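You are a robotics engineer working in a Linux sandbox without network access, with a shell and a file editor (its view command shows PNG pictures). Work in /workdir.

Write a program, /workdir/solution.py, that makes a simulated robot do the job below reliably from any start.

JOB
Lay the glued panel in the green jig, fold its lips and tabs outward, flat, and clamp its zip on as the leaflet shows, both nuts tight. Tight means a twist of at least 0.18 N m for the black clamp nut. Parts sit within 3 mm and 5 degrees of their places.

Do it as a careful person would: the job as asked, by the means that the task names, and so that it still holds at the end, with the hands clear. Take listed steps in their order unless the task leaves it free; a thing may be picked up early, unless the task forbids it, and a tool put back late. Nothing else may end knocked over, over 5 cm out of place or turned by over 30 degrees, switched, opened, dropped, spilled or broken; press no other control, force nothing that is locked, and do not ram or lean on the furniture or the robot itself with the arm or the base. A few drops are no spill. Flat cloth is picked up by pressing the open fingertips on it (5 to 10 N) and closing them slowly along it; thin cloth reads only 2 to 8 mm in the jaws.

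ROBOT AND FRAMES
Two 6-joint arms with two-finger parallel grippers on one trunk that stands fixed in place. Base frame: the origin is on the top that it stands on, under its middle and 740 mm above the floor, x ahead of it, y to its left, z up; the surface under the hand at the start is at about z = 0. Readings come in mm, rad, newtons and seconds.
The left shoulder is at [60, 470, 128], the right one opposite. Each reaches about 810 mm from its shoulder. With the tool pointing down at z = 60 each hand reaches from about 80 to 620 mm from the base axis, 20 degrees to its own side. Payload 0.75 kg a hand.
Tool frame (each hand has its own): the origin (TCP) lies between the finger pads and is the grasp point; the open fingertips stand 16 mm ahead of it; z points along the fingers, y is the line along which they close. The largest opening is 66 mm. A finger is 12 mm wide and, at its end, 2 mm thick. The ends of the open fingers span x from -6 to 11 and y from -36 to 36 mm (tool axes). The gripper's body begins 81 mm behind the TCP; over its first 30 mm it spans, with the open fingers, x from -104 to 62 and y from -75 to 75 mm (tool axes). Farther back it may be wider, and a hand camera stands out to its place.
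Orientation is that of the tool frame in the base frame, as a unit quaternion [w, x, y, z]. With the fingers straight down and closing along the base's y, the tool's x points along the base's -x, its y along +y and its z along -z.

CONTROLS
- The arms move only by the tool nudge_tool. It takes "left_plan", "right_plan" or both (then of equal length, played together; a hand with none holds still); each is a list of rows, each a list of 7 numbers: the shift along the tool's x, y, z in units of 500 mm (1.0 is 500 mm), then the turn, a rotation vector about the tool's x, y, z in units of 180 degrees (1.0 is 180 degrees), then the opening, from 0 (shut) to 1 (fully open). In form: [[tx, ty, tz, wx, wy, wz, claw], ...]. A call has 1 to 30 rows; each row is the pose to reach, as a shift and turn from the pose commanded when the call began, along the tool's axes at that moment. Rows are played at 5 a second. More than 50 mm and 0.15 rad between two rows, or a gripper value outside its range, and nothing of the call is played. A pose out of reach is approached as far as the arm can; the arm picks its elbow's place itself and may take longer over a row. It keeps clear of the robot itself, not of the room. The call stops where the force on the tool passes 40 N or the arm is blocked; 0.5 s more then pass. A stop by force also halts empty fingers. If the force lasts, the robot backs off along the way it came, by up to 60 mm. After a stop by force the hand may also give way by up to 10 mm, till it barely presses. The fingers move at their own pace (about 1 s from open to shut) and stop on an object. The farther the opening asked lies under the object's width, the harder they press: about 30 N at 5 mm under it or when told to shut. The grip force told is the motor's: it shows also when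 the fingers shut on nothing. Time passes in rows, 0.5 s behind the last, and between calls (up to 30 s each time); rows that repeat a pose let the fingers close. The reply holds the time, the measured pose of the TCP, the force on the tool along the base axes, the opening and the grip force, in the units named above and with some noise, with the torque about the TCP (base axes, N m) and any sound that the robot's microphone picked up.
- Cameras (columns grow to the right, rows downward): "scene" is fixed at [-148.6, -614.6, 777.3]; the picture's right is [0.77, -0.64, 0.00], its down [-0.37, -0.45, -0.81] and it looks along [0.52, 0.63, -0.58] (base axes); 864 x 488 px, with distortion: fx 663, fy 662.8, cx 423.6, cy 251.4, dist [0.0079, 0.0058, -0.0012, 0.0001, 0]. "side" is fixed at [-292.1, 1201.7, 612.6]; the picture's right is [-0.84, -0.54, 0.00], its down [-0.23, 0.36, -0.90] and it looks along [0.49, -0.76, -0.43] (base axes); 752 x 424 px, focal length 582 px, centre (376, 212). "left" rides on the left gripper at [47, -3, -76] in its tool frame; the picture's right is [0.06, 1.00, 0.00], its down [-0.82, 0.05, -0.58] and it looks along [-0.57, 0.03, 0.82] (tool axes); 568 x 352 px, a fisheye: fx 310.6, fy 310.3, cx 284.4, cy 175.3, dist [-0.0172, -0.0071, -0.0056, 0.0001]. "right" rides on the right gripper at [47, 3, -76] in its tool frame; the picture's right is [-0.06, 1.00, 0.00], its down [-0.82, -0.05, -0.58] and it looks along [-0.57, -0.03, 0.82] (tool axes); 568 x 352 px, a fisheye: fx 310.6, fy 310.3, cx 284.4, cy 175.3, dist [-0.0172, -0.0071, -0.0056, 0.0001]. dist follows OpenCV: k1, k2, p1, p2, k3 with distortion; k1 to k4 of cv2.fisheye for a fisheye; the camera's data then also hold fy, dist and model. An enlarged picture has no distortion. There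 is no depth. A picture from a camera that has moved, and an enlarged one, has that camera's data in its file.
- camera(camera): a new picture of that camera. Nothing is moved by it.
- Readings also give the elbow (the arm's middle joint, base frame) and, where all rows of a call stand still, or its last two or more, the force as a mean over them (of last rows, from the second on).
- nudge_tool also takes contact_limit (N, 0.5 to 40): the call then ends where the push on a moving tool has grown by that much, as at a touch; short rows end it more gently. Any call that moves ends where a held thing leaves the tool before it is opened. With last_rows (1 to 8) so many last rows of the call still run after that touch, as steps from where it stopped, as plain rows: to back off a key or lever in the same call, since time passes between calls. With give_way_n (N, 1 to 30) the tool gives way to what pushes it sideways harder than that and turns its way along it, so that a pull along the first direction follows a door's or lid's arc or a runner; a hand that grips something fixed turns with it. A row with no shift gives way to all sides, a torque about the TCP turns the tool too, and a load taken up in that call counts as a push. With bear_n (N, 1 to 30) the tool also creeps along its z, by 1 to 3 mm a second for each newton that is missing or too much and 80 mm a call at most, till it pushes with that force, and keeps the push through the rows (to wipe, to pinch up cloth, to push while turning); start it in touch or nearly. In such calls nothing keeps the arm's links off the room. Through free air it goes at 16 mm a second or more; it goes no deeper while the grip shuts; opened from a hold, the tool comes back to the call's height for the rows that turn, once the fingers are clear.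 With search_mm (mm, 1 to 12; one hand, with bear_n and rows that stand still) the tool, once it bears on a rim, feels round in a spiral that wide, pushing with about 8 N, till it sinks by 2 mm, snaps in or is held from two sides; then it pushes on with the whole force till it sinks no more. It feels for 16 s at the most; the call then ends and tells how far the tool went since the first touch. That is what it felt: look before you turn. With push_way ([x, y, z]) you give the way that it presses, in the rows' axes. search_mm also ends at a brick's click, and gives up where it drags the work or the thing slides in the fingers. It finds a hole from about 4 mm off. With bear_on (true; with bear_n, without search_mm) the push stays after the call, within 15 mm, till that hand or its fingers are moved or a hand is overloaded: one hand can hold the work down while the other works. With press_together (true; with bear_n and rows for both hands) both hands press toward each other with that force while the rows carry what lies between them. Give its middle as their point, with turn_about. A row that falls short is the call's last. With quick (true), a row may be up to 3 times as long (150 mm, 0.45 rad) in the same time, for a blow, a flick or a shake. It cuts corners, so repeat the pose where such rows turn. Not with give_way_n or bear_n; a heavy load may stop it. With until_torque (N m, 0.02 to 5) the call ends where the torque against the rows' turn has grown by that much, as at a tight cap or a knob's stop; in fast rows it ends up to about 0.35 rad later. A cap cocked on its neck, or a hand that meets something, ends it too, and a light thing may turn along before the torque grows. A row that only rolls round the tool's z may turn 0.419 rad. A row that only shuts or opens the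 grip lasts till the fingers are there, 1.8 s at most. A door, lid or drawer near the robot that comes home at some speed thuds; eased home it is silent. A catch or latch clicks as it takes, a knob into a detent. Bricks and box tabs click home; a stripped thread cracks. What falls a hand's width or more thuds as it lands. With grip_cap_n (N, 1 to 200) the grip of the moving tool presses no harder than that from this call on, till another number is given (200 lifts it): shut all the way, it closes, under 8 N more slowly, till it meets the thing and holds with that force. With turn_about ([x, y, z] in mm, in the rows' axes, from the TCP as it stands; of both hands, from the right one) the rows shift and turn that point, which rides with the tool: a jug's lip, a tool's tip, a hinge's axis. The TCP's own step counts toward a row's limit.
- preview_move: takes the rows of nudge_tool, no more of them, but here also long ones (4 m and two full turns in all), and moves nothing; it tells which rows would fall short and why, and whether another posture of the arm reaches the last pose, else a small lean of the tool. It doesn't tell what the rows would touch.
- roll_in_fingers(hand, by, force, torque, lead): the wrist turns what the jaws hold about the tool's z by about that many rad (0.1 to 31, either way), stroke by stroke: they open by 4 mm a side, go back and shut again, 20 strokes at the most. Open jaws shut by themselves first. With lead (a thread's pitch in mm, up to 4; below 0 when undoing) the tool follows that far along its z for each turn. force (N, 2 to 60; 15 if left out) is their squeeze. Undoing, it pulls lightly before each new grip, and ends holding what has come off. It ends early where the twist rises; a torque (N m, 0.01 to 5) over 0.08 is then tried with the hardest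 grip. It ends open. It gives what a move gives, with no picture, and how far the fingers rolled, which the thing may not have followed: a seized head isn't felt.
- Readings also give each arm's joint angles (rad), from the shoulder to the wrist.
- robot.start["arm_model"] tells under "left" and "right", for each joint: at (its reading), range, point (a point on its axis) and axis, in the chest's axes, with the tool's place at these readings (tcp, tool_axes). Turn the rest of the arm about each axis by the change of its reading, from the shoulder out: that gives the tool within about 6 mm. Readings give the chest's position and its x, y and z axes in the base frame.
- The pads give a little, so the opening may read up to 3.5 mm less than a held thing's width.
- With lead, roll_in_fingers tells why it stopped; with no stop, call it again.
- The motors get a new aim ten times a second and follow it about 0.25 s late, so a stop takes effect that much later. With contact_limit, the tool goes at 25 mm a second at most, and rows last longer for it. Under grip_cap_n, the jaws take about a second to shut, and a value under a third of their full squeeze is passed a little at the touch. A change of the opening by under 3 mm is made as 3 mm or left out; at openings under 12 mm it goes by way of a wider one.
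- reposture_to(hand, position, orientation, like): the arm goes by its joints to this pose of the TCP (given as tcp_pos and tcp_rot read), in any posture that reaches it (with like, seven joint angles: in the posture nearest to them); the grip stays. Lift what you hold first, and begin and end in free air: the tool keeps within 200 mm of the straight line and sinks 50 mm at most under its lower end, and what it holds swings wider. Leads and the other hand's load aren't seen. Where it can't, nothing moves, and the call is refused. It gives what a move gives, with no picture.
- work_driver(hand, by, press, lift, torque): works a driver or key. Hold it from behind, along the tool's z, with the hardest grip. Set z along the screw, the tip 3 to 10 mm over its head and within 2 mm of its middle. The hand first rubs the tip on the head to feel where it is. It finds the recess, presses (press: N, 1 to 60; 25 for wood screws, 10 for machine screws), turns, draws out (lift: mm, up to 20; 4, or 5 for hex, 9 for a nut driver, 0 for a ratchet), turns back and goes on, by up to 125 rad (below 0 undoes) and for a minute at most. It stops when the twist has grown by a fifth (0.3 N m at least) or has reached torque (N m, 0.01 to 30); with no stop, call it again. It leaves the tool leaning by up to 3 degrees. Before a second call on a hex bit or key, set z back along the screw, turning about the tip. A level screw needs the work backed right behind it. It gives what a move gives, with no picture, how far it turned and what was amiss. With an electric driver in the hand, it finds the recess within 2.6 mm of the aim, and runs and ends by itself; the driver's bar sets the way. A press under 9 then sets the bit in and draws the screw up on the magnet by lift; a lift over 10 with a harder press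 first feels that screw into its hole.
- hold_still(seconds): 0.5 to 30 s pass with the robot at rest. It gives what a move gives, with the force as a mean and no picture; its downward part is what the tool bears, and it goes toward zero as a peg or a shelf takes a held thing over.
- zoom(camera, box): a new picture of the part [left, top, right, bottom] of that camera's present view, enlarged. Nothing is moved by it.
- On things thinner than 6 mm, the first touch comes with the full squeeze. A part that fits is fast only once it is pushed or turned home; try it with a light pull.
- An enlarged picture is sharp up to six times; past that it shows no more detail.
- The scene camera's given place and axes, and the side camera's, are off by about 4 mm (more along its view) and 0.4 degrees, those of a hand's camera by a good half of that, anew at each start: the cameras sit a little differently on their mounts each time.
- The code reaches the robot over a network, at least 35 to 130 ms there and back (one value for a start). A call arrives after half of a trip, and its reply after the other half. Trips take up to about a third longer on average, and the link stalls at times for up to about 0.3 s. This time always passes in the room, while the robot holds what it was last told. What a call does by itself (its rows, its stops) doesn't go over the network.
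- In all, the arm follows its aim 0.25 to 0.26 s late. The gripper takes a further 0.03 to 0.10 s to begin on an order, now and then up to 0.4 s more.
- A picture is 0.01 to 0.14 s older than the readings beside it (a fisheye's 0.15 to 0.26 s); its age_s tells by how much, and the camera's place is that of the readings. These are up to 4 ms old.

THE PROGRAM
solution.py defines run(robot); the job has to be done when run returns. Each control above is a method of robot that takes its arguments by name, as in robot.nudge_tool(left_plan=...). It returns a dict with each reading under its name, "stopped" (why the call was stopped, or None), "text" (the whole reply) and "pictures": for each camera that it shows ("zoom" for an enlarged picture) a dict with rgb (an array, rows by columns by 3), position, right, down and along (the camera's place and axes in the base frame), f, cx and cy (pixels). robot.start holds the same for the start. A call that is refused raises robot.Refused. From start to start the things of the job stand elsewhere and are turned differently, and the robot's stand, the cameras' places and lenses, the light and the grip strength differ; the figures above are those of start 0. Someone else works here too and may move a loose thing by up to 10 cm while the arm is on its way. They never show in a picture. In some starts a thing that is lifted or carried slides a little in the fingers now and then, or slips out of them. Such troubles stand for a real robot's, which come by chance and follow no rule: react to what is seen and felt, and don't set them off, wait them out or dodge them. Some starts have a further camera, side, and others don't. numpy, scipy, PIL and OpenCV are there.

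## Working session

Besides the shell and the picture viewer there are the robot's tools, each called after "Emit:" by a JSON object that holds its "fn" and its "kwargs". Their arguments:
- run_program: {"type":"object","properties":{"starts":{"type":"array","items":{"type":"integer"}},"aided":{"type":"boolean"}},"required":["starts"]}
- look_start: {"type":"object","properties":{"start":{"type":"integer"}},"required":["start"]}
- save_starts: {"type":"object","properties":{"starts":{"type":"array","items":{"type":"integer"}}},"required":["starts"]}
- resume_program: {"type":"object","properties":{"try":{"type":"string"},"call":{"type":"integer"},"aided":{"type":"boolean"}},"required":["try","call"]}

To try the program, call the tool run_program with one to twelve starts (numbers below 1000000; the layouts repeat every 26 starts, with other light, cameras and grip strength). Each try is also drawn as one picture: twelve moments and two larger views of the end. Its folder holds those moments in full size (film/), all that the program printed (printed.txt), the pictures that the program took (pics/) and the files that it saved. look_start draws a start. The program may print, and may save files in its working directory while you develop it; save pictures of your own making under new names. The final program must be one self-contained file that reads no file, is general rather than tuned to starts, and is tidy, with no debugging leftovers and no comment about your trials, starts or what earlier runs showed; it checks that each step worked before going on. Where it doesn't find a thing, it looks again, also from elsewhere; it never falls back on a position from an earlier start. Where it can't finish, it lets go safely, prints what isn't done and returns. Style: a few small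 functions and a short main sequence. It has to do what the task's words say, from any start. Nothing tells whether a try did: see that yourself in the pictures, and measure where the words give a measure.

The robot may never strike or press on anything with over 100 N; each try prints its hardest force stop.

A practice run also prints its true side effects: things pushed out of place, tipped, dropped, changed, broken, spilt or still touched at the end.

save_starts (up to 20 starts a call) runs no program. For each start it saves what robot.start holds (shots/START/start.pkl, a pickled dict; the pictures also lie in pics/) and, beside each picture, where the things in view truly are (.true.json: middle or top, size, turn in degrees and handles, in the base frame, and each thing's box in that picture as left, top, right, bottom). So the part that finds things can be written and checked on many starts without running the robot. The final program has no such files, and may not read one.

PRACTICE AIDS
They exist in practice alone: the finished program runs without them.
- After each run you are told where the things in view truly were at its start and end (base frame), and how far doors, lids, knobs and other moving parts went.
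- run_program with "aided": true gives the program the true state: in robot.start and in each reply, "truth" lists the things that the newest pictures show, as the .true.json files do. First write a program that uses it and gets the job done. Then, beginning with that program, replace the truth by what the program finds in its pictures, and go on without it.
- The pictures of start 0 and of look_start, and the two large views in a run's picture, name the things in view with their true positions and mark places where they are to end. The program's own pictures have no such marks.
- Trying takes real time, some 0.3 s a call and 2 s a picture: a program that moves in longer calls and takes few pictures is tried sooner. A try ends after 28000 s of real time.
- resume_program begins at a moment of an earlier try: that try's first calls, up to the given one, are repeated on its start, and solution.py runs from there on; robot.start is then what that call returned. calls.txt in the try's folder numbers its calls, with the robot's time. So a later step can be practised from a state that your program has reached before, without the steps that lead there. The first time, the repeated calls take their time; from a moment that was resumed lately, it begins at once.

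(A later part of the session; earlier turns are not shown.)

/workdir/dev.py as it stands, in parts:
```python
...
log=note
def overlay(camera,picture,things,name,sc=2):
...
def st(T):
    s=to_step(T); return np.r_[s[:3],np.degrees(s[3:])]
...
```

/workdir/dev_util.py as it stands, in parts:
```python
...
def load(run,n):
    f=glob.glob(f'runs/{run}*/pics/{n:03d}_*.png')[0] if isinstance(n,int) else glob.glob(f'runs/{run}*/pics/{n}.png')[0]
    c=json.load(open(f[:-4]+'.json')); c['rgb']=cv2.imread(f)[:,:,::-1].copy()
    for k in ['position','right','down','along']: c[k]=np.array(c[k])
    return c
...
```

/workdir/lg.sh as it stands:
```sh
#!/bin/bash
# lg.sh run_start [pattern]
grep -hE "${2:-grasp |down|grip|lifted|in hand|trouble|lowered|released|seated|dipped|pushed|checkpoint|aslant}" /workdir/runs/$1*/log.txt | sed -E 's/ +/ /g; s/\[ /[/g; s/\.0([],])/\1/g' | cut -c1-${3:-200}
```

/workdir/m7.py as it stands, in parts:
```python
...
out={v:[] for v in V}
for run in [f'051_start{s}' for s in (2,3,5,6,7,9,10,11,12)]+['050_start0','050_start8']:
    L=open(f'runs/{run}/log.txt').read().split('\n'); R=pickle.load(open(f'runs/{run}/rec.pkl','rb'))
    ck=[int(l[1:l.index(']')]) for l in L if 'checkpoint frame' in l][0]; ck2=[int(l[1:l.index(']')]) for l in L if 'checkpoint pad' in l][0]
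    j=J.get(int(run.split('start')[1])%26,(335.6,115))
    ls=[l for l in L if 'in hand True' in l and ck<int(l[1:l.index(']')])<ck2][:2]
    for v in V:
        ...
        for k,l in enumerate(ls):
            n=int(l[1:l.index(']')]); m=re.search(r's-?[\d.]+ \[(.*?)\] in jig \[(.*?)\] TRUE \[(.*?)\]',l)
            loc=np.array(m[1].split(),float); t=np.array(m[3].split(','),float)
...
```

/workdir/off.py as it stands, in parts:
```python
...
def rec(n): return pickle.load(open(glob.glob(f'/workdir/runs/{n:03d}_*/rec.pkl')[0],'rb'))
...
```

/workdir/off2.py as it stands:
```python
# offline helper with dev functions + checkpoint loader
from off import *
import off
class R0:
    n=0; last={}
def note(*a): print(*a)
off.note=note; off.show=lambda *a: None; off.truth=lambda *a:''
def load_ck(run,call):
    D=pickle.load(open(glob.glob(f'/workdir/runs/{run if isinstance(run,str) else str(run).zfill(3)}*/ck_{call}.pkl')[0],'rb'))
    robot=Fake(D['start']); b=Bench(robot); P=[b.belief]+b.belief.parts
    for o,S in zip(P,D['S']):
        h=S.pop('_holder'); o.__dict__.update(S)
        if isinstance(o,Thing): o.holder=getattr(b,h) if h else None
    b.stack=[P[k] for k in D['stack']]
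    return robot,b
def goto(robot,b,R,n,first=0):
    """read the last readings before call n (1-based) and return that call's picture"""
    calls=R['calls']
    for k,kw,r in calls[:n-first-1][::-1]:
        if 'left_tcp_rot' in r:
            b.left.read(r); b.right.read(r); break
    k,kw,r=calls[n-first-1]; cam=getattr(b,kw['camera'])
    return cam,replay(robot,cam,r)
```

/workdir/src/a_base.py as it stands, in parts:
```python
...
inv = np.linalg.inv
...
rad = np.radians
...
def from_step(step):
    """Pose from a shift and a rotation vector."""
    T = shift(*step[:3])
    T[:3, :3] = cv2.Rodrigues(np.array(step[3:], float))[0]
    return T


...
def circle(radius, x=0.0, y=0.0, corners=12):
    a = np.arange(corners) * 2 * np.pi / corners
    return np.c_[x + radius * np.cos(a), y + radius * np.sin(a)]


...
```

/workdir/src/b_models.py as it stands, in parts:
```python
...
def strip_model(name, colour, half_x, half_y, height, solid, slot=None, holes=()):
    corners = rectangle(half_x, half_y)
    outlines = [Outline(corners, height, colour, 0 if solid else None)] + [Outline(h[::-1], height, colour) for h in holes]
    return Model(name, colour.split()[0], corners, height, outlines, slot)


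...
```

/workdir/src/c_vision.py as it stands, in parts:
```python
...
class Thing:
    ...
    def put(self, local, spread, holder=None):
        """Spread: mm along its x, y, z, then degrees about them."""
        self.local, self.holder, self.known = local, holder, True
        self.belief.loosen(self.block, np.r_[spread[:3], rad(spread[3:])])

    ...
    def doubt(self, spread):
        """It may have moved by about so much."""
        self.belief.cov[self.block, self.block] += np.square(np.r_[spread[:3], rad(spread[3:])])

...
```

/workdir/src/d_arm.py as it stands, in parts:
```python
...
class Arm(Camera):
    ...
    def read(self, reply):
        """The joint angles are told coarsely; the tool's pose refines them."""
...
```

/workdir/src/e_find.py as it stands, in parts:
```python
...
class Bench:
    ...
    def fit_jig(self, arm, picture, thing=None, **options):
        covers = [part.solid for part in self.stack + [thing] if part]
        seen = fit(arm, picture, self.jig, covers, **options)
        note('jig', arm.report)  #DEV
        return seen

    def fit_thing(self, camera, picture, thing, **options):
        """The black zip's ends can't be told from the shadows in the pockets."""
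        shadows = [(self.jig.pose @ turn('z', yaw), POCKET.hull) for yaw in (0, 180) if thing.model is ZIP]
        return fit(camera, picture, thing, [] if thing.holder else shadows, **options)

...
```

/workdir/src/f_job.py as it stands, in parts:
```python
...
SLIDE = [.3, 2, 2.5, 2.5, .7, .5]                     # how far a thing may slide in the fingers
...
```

```bash
cd /workdir && cat > m8.py <<'EOF'
from off2 import *
import re,copy,sys
off.note=lambda *a:None
J={0:(335.6,165),8:(335.6,215),10:(285.6,165)}
def variants(hx,hy,r,hole_y=135):
    m=strip_model('bar','metal',hx,hy,8,False,holes=[circle(r,0,y) for y in (hole_y,-hole_y)] if r else []); return m
V=[(16,149,3.5),(16,149,0),(15.9,149,3.5),(15.9,150,3.5),(15.9,150,0)]
out={v:[] for v in V}
for run in [f'051_start{s}' for s in (2,3,5,6,7,9,10,11,12)]+['050_start0','050_start8']:
    L=open(f'runs/{run}/log.txt').read().split('\n'); R=pickle.load(open(f'runs/{run}/rec.pkl','rb'))
    ck=[int(l[1:l.index(']')]) for l in L if 'checkpoint pad' in l][0]; ck2=[int(l[1:l.index(']')]) for l in L if 'checkpoint bar' in l][0]
    j=J.get(int(run.split('start')[1])%26,(335.6,115))
    ls=[l for l in L if 'in hand True' in l and ck<int(l[1:l.index(']')])<ck2][:2]
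    for v in V:
        robot,b=load_ck(run,ck); b.bar.model=variants(*v)
        for k,l in enumerate(ls):
            n=int(l[1:l.index(']')]); m=re.search(r's-?[\d.]+ \[(.*?)\] in jig \[(.*?)\] TRUE \[(.*?)\]',l)
            loc=np.array(m[1].split(),float); t=np.array(m[3].split(','),float)
            arm,p=goto(robot,b,R,n)
            if k==0: b.bar.put(from_step(np.r_[loc[:3],rad(loc[3:])]),[.8,1,1,.5,.7,.5],arm)
            b.bar.doubt(SLIDE); b.fit_jig(arm,p,b.bar,widest=8); ok=b.fit_thing(arm,p,b.bar,widest=22)
            e=st(inv(b.jig.pose)@b.bar.pose)
        out[v].append(np.r_[t-(j[0],j[1],4)-e[:3],e[3]])
        if v==V[0] and run[-1] in '27': cv2.imwrite(f'v/b{run[-1]}.png',overlay(arm,p,[b.bar],4)[900:1400,800:1500])
for v in V: a=np.array(out[v]); print(v,a.mean(0),a.std(0))
cv2.imwrite('v/m.png',np.hstack([cv2.imread(f'v/b{k}.png') for k in '27']))
EOF
python3 m8.py; ./lg.sh 051_start7 '^\[(2[5-9][0-9]|3[01][0-9])\] (in hand|lowered|released|grasp )' 220 | sed -E 's/ s-?[0-9.]+ \[[^]]*\]//'; ./lg.sh 051_start10 '^\[(2[3-9][0-9]|30[0-9])\] (in hand|lowered|released|grasp )' 220 | sed -E 's/ s-?[0-9.]+ \[[^]]*\]//'
```

```text
(16, 149, 3.5) [-0.32 -0.15  0.55 -0.06] [0.29 1.4  0.29 0.22]
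(16, 149, 0) [-0.32 -0.1   0.54 -0.1 ] [0.29 0.87 0.24 0.23]
(15.9, 149, 3.5) [-0.31 -0.78  0.14 -0.08] [0.28 2.01 0.31 0.21]
(15.9, 150, 3.5) [-0.31 -0.83  0.02 -0.05] [0.29 2.02 0.27 0.19]
(15.9, 150, 0) [-0.31 -0.55  0.13 -0.08] [0.28 1.25 0.23 0.25]
[254] in hand True 0.3 69/85 e8/8 in jig [-0.97 3.54 63.93 0.32 0.19 -0.21] TRUE [335, 119, 69] y-90.0 t1 [63, 74]
[262] in hand True 0.2 55/83 e8/8 in jig [0.76 1.01 56.12 -0.01 -0.32 -0.19] TRUE [336, 115, 61] y-90.0 t0 [56, 65]
[268] in hand True 0.0 73/84 e8/8 in jig [-0.22 0.1 58.64 -0.02 0.11 0. ] TRUE [335, 114, 63] y-90.0 t0 [58, 68]
[273] lowered [1.43 -1.63 53.02 -0.61 -0.47 -0.05] [-4.3 5.4 -4. ] TRUE [337, 112, 58] y-90.0 t0 [54, 62]
[274] released TRUE [337, 113, 58] y-90.0 t0 [54, 62]
[279] grasp bar left 0 -90 0 30
[296] in hand True 0.3 77/97 e20/20 in jig [0.23 2.11 67.96 -0.43 0.34 -0.06] TRUE [336, 117, 73] y-90.0 t1 [68, 77]
[304] in hand True 0.1 89/96 e20/20 in jig [0.15 0.26 57.29 0.04 0.49 -0.13] TRUE [336, 115, 62] y-90.0 t1 [57, 67]
[313] lowered [0.16 0.3 31.71 0.04 0.18 0.05] [-5.4 6.8 -3.5] TRUE [336, 114, 36] y-90.0 t1 [32, 40]
[314] released TRUE [336, 114, 36] y-90.0 t0 [32, 40]
[239] in hand True 0.3 72/96 e16/20 in jig [-2.45 3.5 65.08 -0.19 -0.12 0.17] TRUE [283, 168, 70] y-90.0 t0 [66, 74]
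[247] in hand True 0.1 69/94 e11/20 in jig [0.04 0.75 58.51 -0.03 0.04 0.03] TRUE [285, 165, 63] y-90.0 t0 [58, 68]
[254] in hand True 0.0 71/94 e10/20 in jig [-1.25 -0.73 57.85 0.29 0. -0.06] TRUE [284, 163, 62] y-90.0 t1 [57, 68]
[258] lowered [-0.14 -2.88 53.68 -0.02 0.05 -0.32] [-1.7 4.5 -3.6] TRUE [285, 161, 58] y-90.0 t0 [54, 62]
[259] released TRUE [285, 161, 58] y-90.0 t0 [54, 62]
[264] grasp bar left 0 -90 0 30
[272] grasp bar left 0 -90 0 30
[288] in hand True 0.2 58/96 e8/20 in jig [1.4 0.01 70.1 -0.24 0.08 -0.19] TRUE [287, 165, 74] y-90.0 t1 [69, 79]
[292] in hand True 0.1 66/96 e9/20 in jig [0.11 0.32 57.16 -0.63 -0.05 -0.06] TRUE [285, 165, 61] y-90.0 t1 [56, 67]
[300] lowered [0.33 0.98 31.51 -0.13 -0.05 -0.07] [0.8 -1.4 -2.9] TRUE [286, 165, 36] y-90.0 t0 [32, 40]
[301] released TRUE [286, 165, 36] y-90.0 t0 [32, 40]
```

View /workdir/v/m.png

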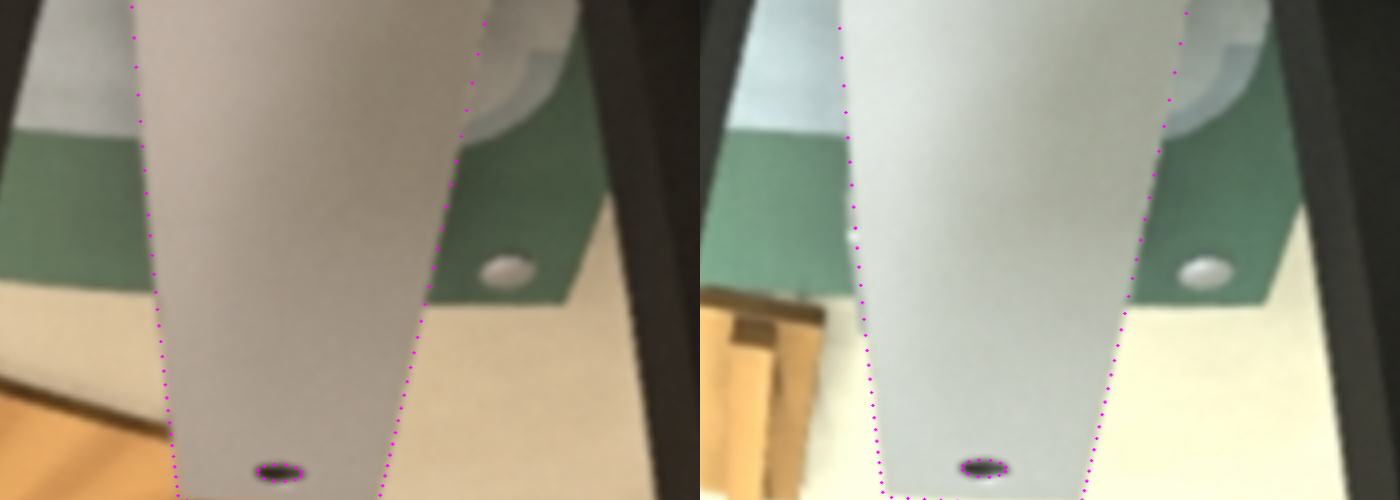

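```bash
cd /workdir; ls; wc -l src/*.py; cat mk.sh final.sh; cat src/a_base.py src/b_models.py
```

```text
bak
bias.py
cal0.pkl
cal3.pkl
cal4.pkl
cams006.pkl
dev.py
dev_util.py
e1.py
e2.py
e3.py
e4.py
e5.py
e6.py
e7.py
e8.py
e9.py
final.sh
geo.py
lg.sh
lib0.py
m1.py
m2.py
m3.py
m4.py
m5.py
m6.py
m7.py
m8.py
m_cal.py
m_col.py
m_fing.py
m_fr.py
m_fr2.py
m_fr3.py
m_jig.py
m_kin.py
m_kin2.py
m_moved.py
m_parts.py
m_parts2.py
m_parts3.py
m_reach.py
m_scene.py
m_set.py
m_shape.py
m_sl.py
m_tip.py
m_tip2.py
m_tip3.py
m_zip.py
mk.sh
mv.py
off.py
off2.py
pics
replay28.py
runs
shots
solution.py
src
start0
tipcal.pkl
tr.py
v
x_common.py
  101 src/a_base.py
  103 src/b_models.py
  313 src/c_vision.py
  234 src/d_arm.py
  199 src/e_find.py
  250 src/f_job.py
  139 src/g_nuts.py
   35 src/h_main.py
 1374 total
#!/bin/bash
# usage: mk.sh exp.py  -> solution.py = src/* + dev.py + exp
cd /workdir; cat src/*.py dev.py "$@" > solution.py; python3 -c "import ast;ast.parse(open('solution.py').read())"
#!/bin/bash
cd /workdir; cat src/*.py | grep -v '#DEV$' > solution.py; python3 -c "import ast;ast.parse(open('solution.py').read())"; wc solution.py
"""Zip window job: lay the panel in the jig, fold its flaps, stack zip, frame, pad and bar, tighten the nuts.

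Lengths are mm, poses are 4x4 matrices.  Every thing has its own frame: z up from its underside, y along its length.
Models of the things are fitted to the edges in the pictures.  One Kalman filter holds their poses together with the
arms' joint offsets and the cameras' mounting errors, so each picture also calibrates the arm that took it.
"""
from contextlib import suppress

import cv2
import numpy as np
from scipy.spatial import ConvexHull
from scipy.spatial.transform import Rotation

inv = np.linalg.inv
norm = np.linalg.norm
rad = np.radians


class Failed(Exception):
    """A step can't be finished."""


# ---------------------------------------------------------------- geometry

def pose(rotation=None, position=(0, 0, 0)):
    T = np.eye(4)
    T[:3, 3] = position
    if rotation is not None:
        u, _, vt = np.linalg.svd(rotation)
        T[:3, :3] = u @ vt
    return T


def shift(x=0.0, y=0.0, z=0.0):
    return pose(None, (x, y, z))


def turn(axis, degrees):
    return pose(Rotation.from_euler(axis, degrees, degrees=True).as_matrix())


def from_step(step):
    """Pose from a shift and a rotation vector."""
    T = shift(*step[:3])
    T[:3, :3] = cv2.Rodrigues(np.array(step[3:], float))[0]
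    return T


def to_step(T):
    return np.r_[T[:3, 3], Rotation.from_matrix(T[:3, :3]).as_rotvec()]


def apply(T, points):
    return np.asarray(points, float) @ T[:3, :3].T + T[:3, 3]


def adjoint(T):
    R = T[:3, :3]
    return np.block([[R, np.cross(T[:3, 3], R.T).T], [np.zeros((3, 3)), R]])


def yaw_of(T):
    return np.degrees(np.arctan2(T[1, 0], T[0, 0]))


def tilt_of(T):
    return np.degrees(np.arccos(np.clip(abs(T[2, 2]), 0, 1)))


def wrap(degrees, period=360):
    return (degrees + period / 2) % period - period / 2


def level(T, z):
    """The pose laid flat at height z."""
    return shift(T[0, 3], T[1, 3], z) @ turn('z', yaw_of(T))


def between(A, B, part):
    return A @ from_step(part * to_step(inv(A) @ B))


def rectangle(half_x, half_y, x=0.0, y=0.0, radius=0.0):
    """Counter-clockwise outline, with rounded corners if a radius is given."""
    outline = []
    for k, (sx, sy) in enumerate([(1, 1), (-1, 1), (-1, -1), (1, -1)]):
        for a in rad(90 * k + np.linspace(0, 90, 7 if radius else 1)):
            outline.append((x + sx * (half_x - radius) + radius * np.cos(a),
                            y + sy * (half_y - radius) + radius * np.sin(a)))
    return np.array(outline)


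def circle(radius, x=0.0, y=0.0, corners=12):
    a = np.arange(corners) * 2 * np.pi / corners
    return np.c_[x + radius * np.cos(a), y + radius * np.sin(a)]


def lifted(outline, z):
    return np.c_[outline, np.full(len(outline), float(z))]


# ---------------------------------------------------------------- what the things look like

def ramp(value, low, high):
    return np.clip((value - low) / (high - low), 0, 1)


# How well a pixel fits a colour.  The arguments are logarithms relative to the table's colour:
# brightness, red over green, blue over green.
COLOURS = {
    'green': lambda l, r, b: ramp(-r, .10, .22) * ramp(-r - b, .08, .22) * ramp(-l, .05, .25),
    'red': lambda l, r, b: ramp(r, .38, .55) * ramp(r + b, .2, .4),
    'black': lambda l, r, b: ramp(-l, .65, .95) * (1 - ramp(abs(r), .14, .26)),
    'charcoal': lambda l, r, b: ramp(-l, .4, .6) * (1 - ramp(abs(r), .12, .22)) * ramp(np.maximum(b, -.2 * l - .15), .03, .08),
    'pale': lambda l, r, b: ramp(b - r, .03, .09) * ramp(l, -.6, -.4) * ramp(b, -.02, .03),
    'white': lambda l, r, b: ramp(l + 1.5 * b, .08, .22) * ramp(l, -.15, 0),
    'metal': lambda l, r, b: ramp(b - r, .01, .06) * ramp(l, -.85, -.6) * ramp(r, -.2, -.12),
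    'dark': lambda l, r, b: ramp(-l, .5, .8),
    'bright': lambda l, r, b: ramp(l, -1.0, -.7),
}
SHADES = {'black': -1, 'charcoal': -1, 'metal': 1}    # darker than their own shadows; lighter than the grey panel


class Outline:
    """Edges of an upright prism, with a colour on their left.  Seen sides of a solid one count as that colour."""

    def __init__(self, corners, top, colour, bottom=None, closed=True, beyond=None, spacing=4.0):
        corners = np.array([(*corner, top)[:3] for corner in corners], float)
        self.bottom, self.colour, self.beyond = bottom, colour, beyond
        points, ways = [], []
        for a, b in list(zip(corners, np.roll(corners, -1, 0)))[:None if closed else -1]:
            count = max(1, int(norm(b - a) / spacing), min(12, int(norm(b - a) / 2.5)))
            points += [a + (b - a) * (k + .5) / count for k in range(count)]
            ways += [(b - a) / norm(b - a)] * count
        self.points, self.ways = np.array(points), np.array(ways)
        self.ends = abs(self.ways[:, 0]) > .7

    def seen_from(self, eye):
        points = self.points.copy()
        if self.bottom is not None:
            points[np.cross(eye - points, self.ways)[:, 2] > 0, 2] = self.bottom
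        return points


class Model:
    def __init__(self, name, colour, corners, height, outlines, hole=None):
        self.name, self.colour, self.corners, self.height = name, colour, np.array(corners), height
        self.outlines, self.hole = outlines, hole
        self.hull = ConvexHull(np.r_[lifted(corners, 0), lifted(corners, height)]).equations


JIG_TOP, REST_TOP, STUD_Y, STUD_TOP, BLOCK_TOP = 20.0, 14.0, 135.0, 53.4, 31.3
WINDOW_X, WINDOW_HALF_LENGTH, WINDOW_HALF_WIDTH = 30.5, 86.0, 6.5


def jig_model():
    corners = [(53.3, -155.5), (53.3, 155.5), (-114.3, 155.5), (-114.3, 40.5), (-70.3, 40.5), (-70.3, -40.5),
               (-114.3, -40.5), (-114.3, -155.5)]
    outlines = [Outline(corners, JIG_TOP - .5, 'green', 0, beyond='bright')]
    for s in (1, -1):
        block = s * np.array([(-22, 107), (-22, 149), (22, 149), (22, 107)])
        outlines.append(Outline(block, BLOCK_TOP, 'green', closed=False, beyond='bright'))
        outlines += [Outline(circle(4.85, x, s * 142)[::-1], JIG_TOP + .5, 'green', beyond='bright')
                     for x in (-100.5, 39.5)]
    return Model('jig', 'green', corners, JIG_TOP, outlines)


def strip_model(name, colour, half_x, half_y, height, solid, slot=None, holes=()):
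    corners = rectangle(half_x, half_y)
    outlines = [Outline(corners, height, colour, 0 if solid else None)] + [Outline(h[::-1], height, colour) for h in holes]
    return Model(name, colour.split()[0], corners, height, outlines, slot)


def panel_model():
    corners = rectangle(69.5, 105, radius=22)
    return Model('panel', 'pale', corners, 1.2, [Outline(corners, 1.2, 'pale')], rectangle(6.5, 86, WINDOW_X))


def nut_model():
    return Model('nut', 'charcoal', circle(14), 15, [Outline(circle(13.62, corners=24), 15, 'charcoal', 0)])


def fingertips_model():
    """The inner edges of the fully open fingers, in the tool's frame."""
    edge = np.array([(7.6, 33.1, 16), (-1.6, 33.1, 16), (-8.4, 34.9, -4)])
    outlines = [Outline(corners, 0, 'dark', closed=False, spacing=9) for corners in (edge, edge[::-1] * (1, -1, 1))]
    return Model('fingertips', 'dark', rectangle(5, 33), 16, outlines)


JIG, PANEL, NUT, FINGERTIPS = jig_model(), panel_model(), nut_model(), fingertips_model()
POCKET = Model('pocket', None, rectangle(18, 8, 0, 119), BLOCK_TOP, [])
SLOT = rectangle(5.8, 85)
ZIP = strip_model('zip', 'black', 15, 116, 1, True)
FRAME = strip_model('frame', 'white pale', 17, 98, 2, True, SLOT, [SLOT])
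PAD = strip_model('pad', 'red', 15, 116, 6, True, SLOT)
BAR = strip_model('bar', 'metal', 16, 149, 8, False, holes=[circle(3.5, 0, y) for y in (STUD_Y, -STUD_Y)])

# The finger on the tool's +y side, measured from the inner edge of its tip.
TIP_X, TIP_Z = 3.0, 16.0
FINGER = ConvexHull([(TIP_X + s * x, y, z) for s in (1, -1) for x, y, z in
                     [(5.2, 0, TIP_Z), (5.2, 1.5, TIP_Z), (29, 4, -46), (29, 22, -46), (32, 4, -54), (32, 23, -54),
                      (22, 5, -81), (22, 23, -81)]]).equations
```

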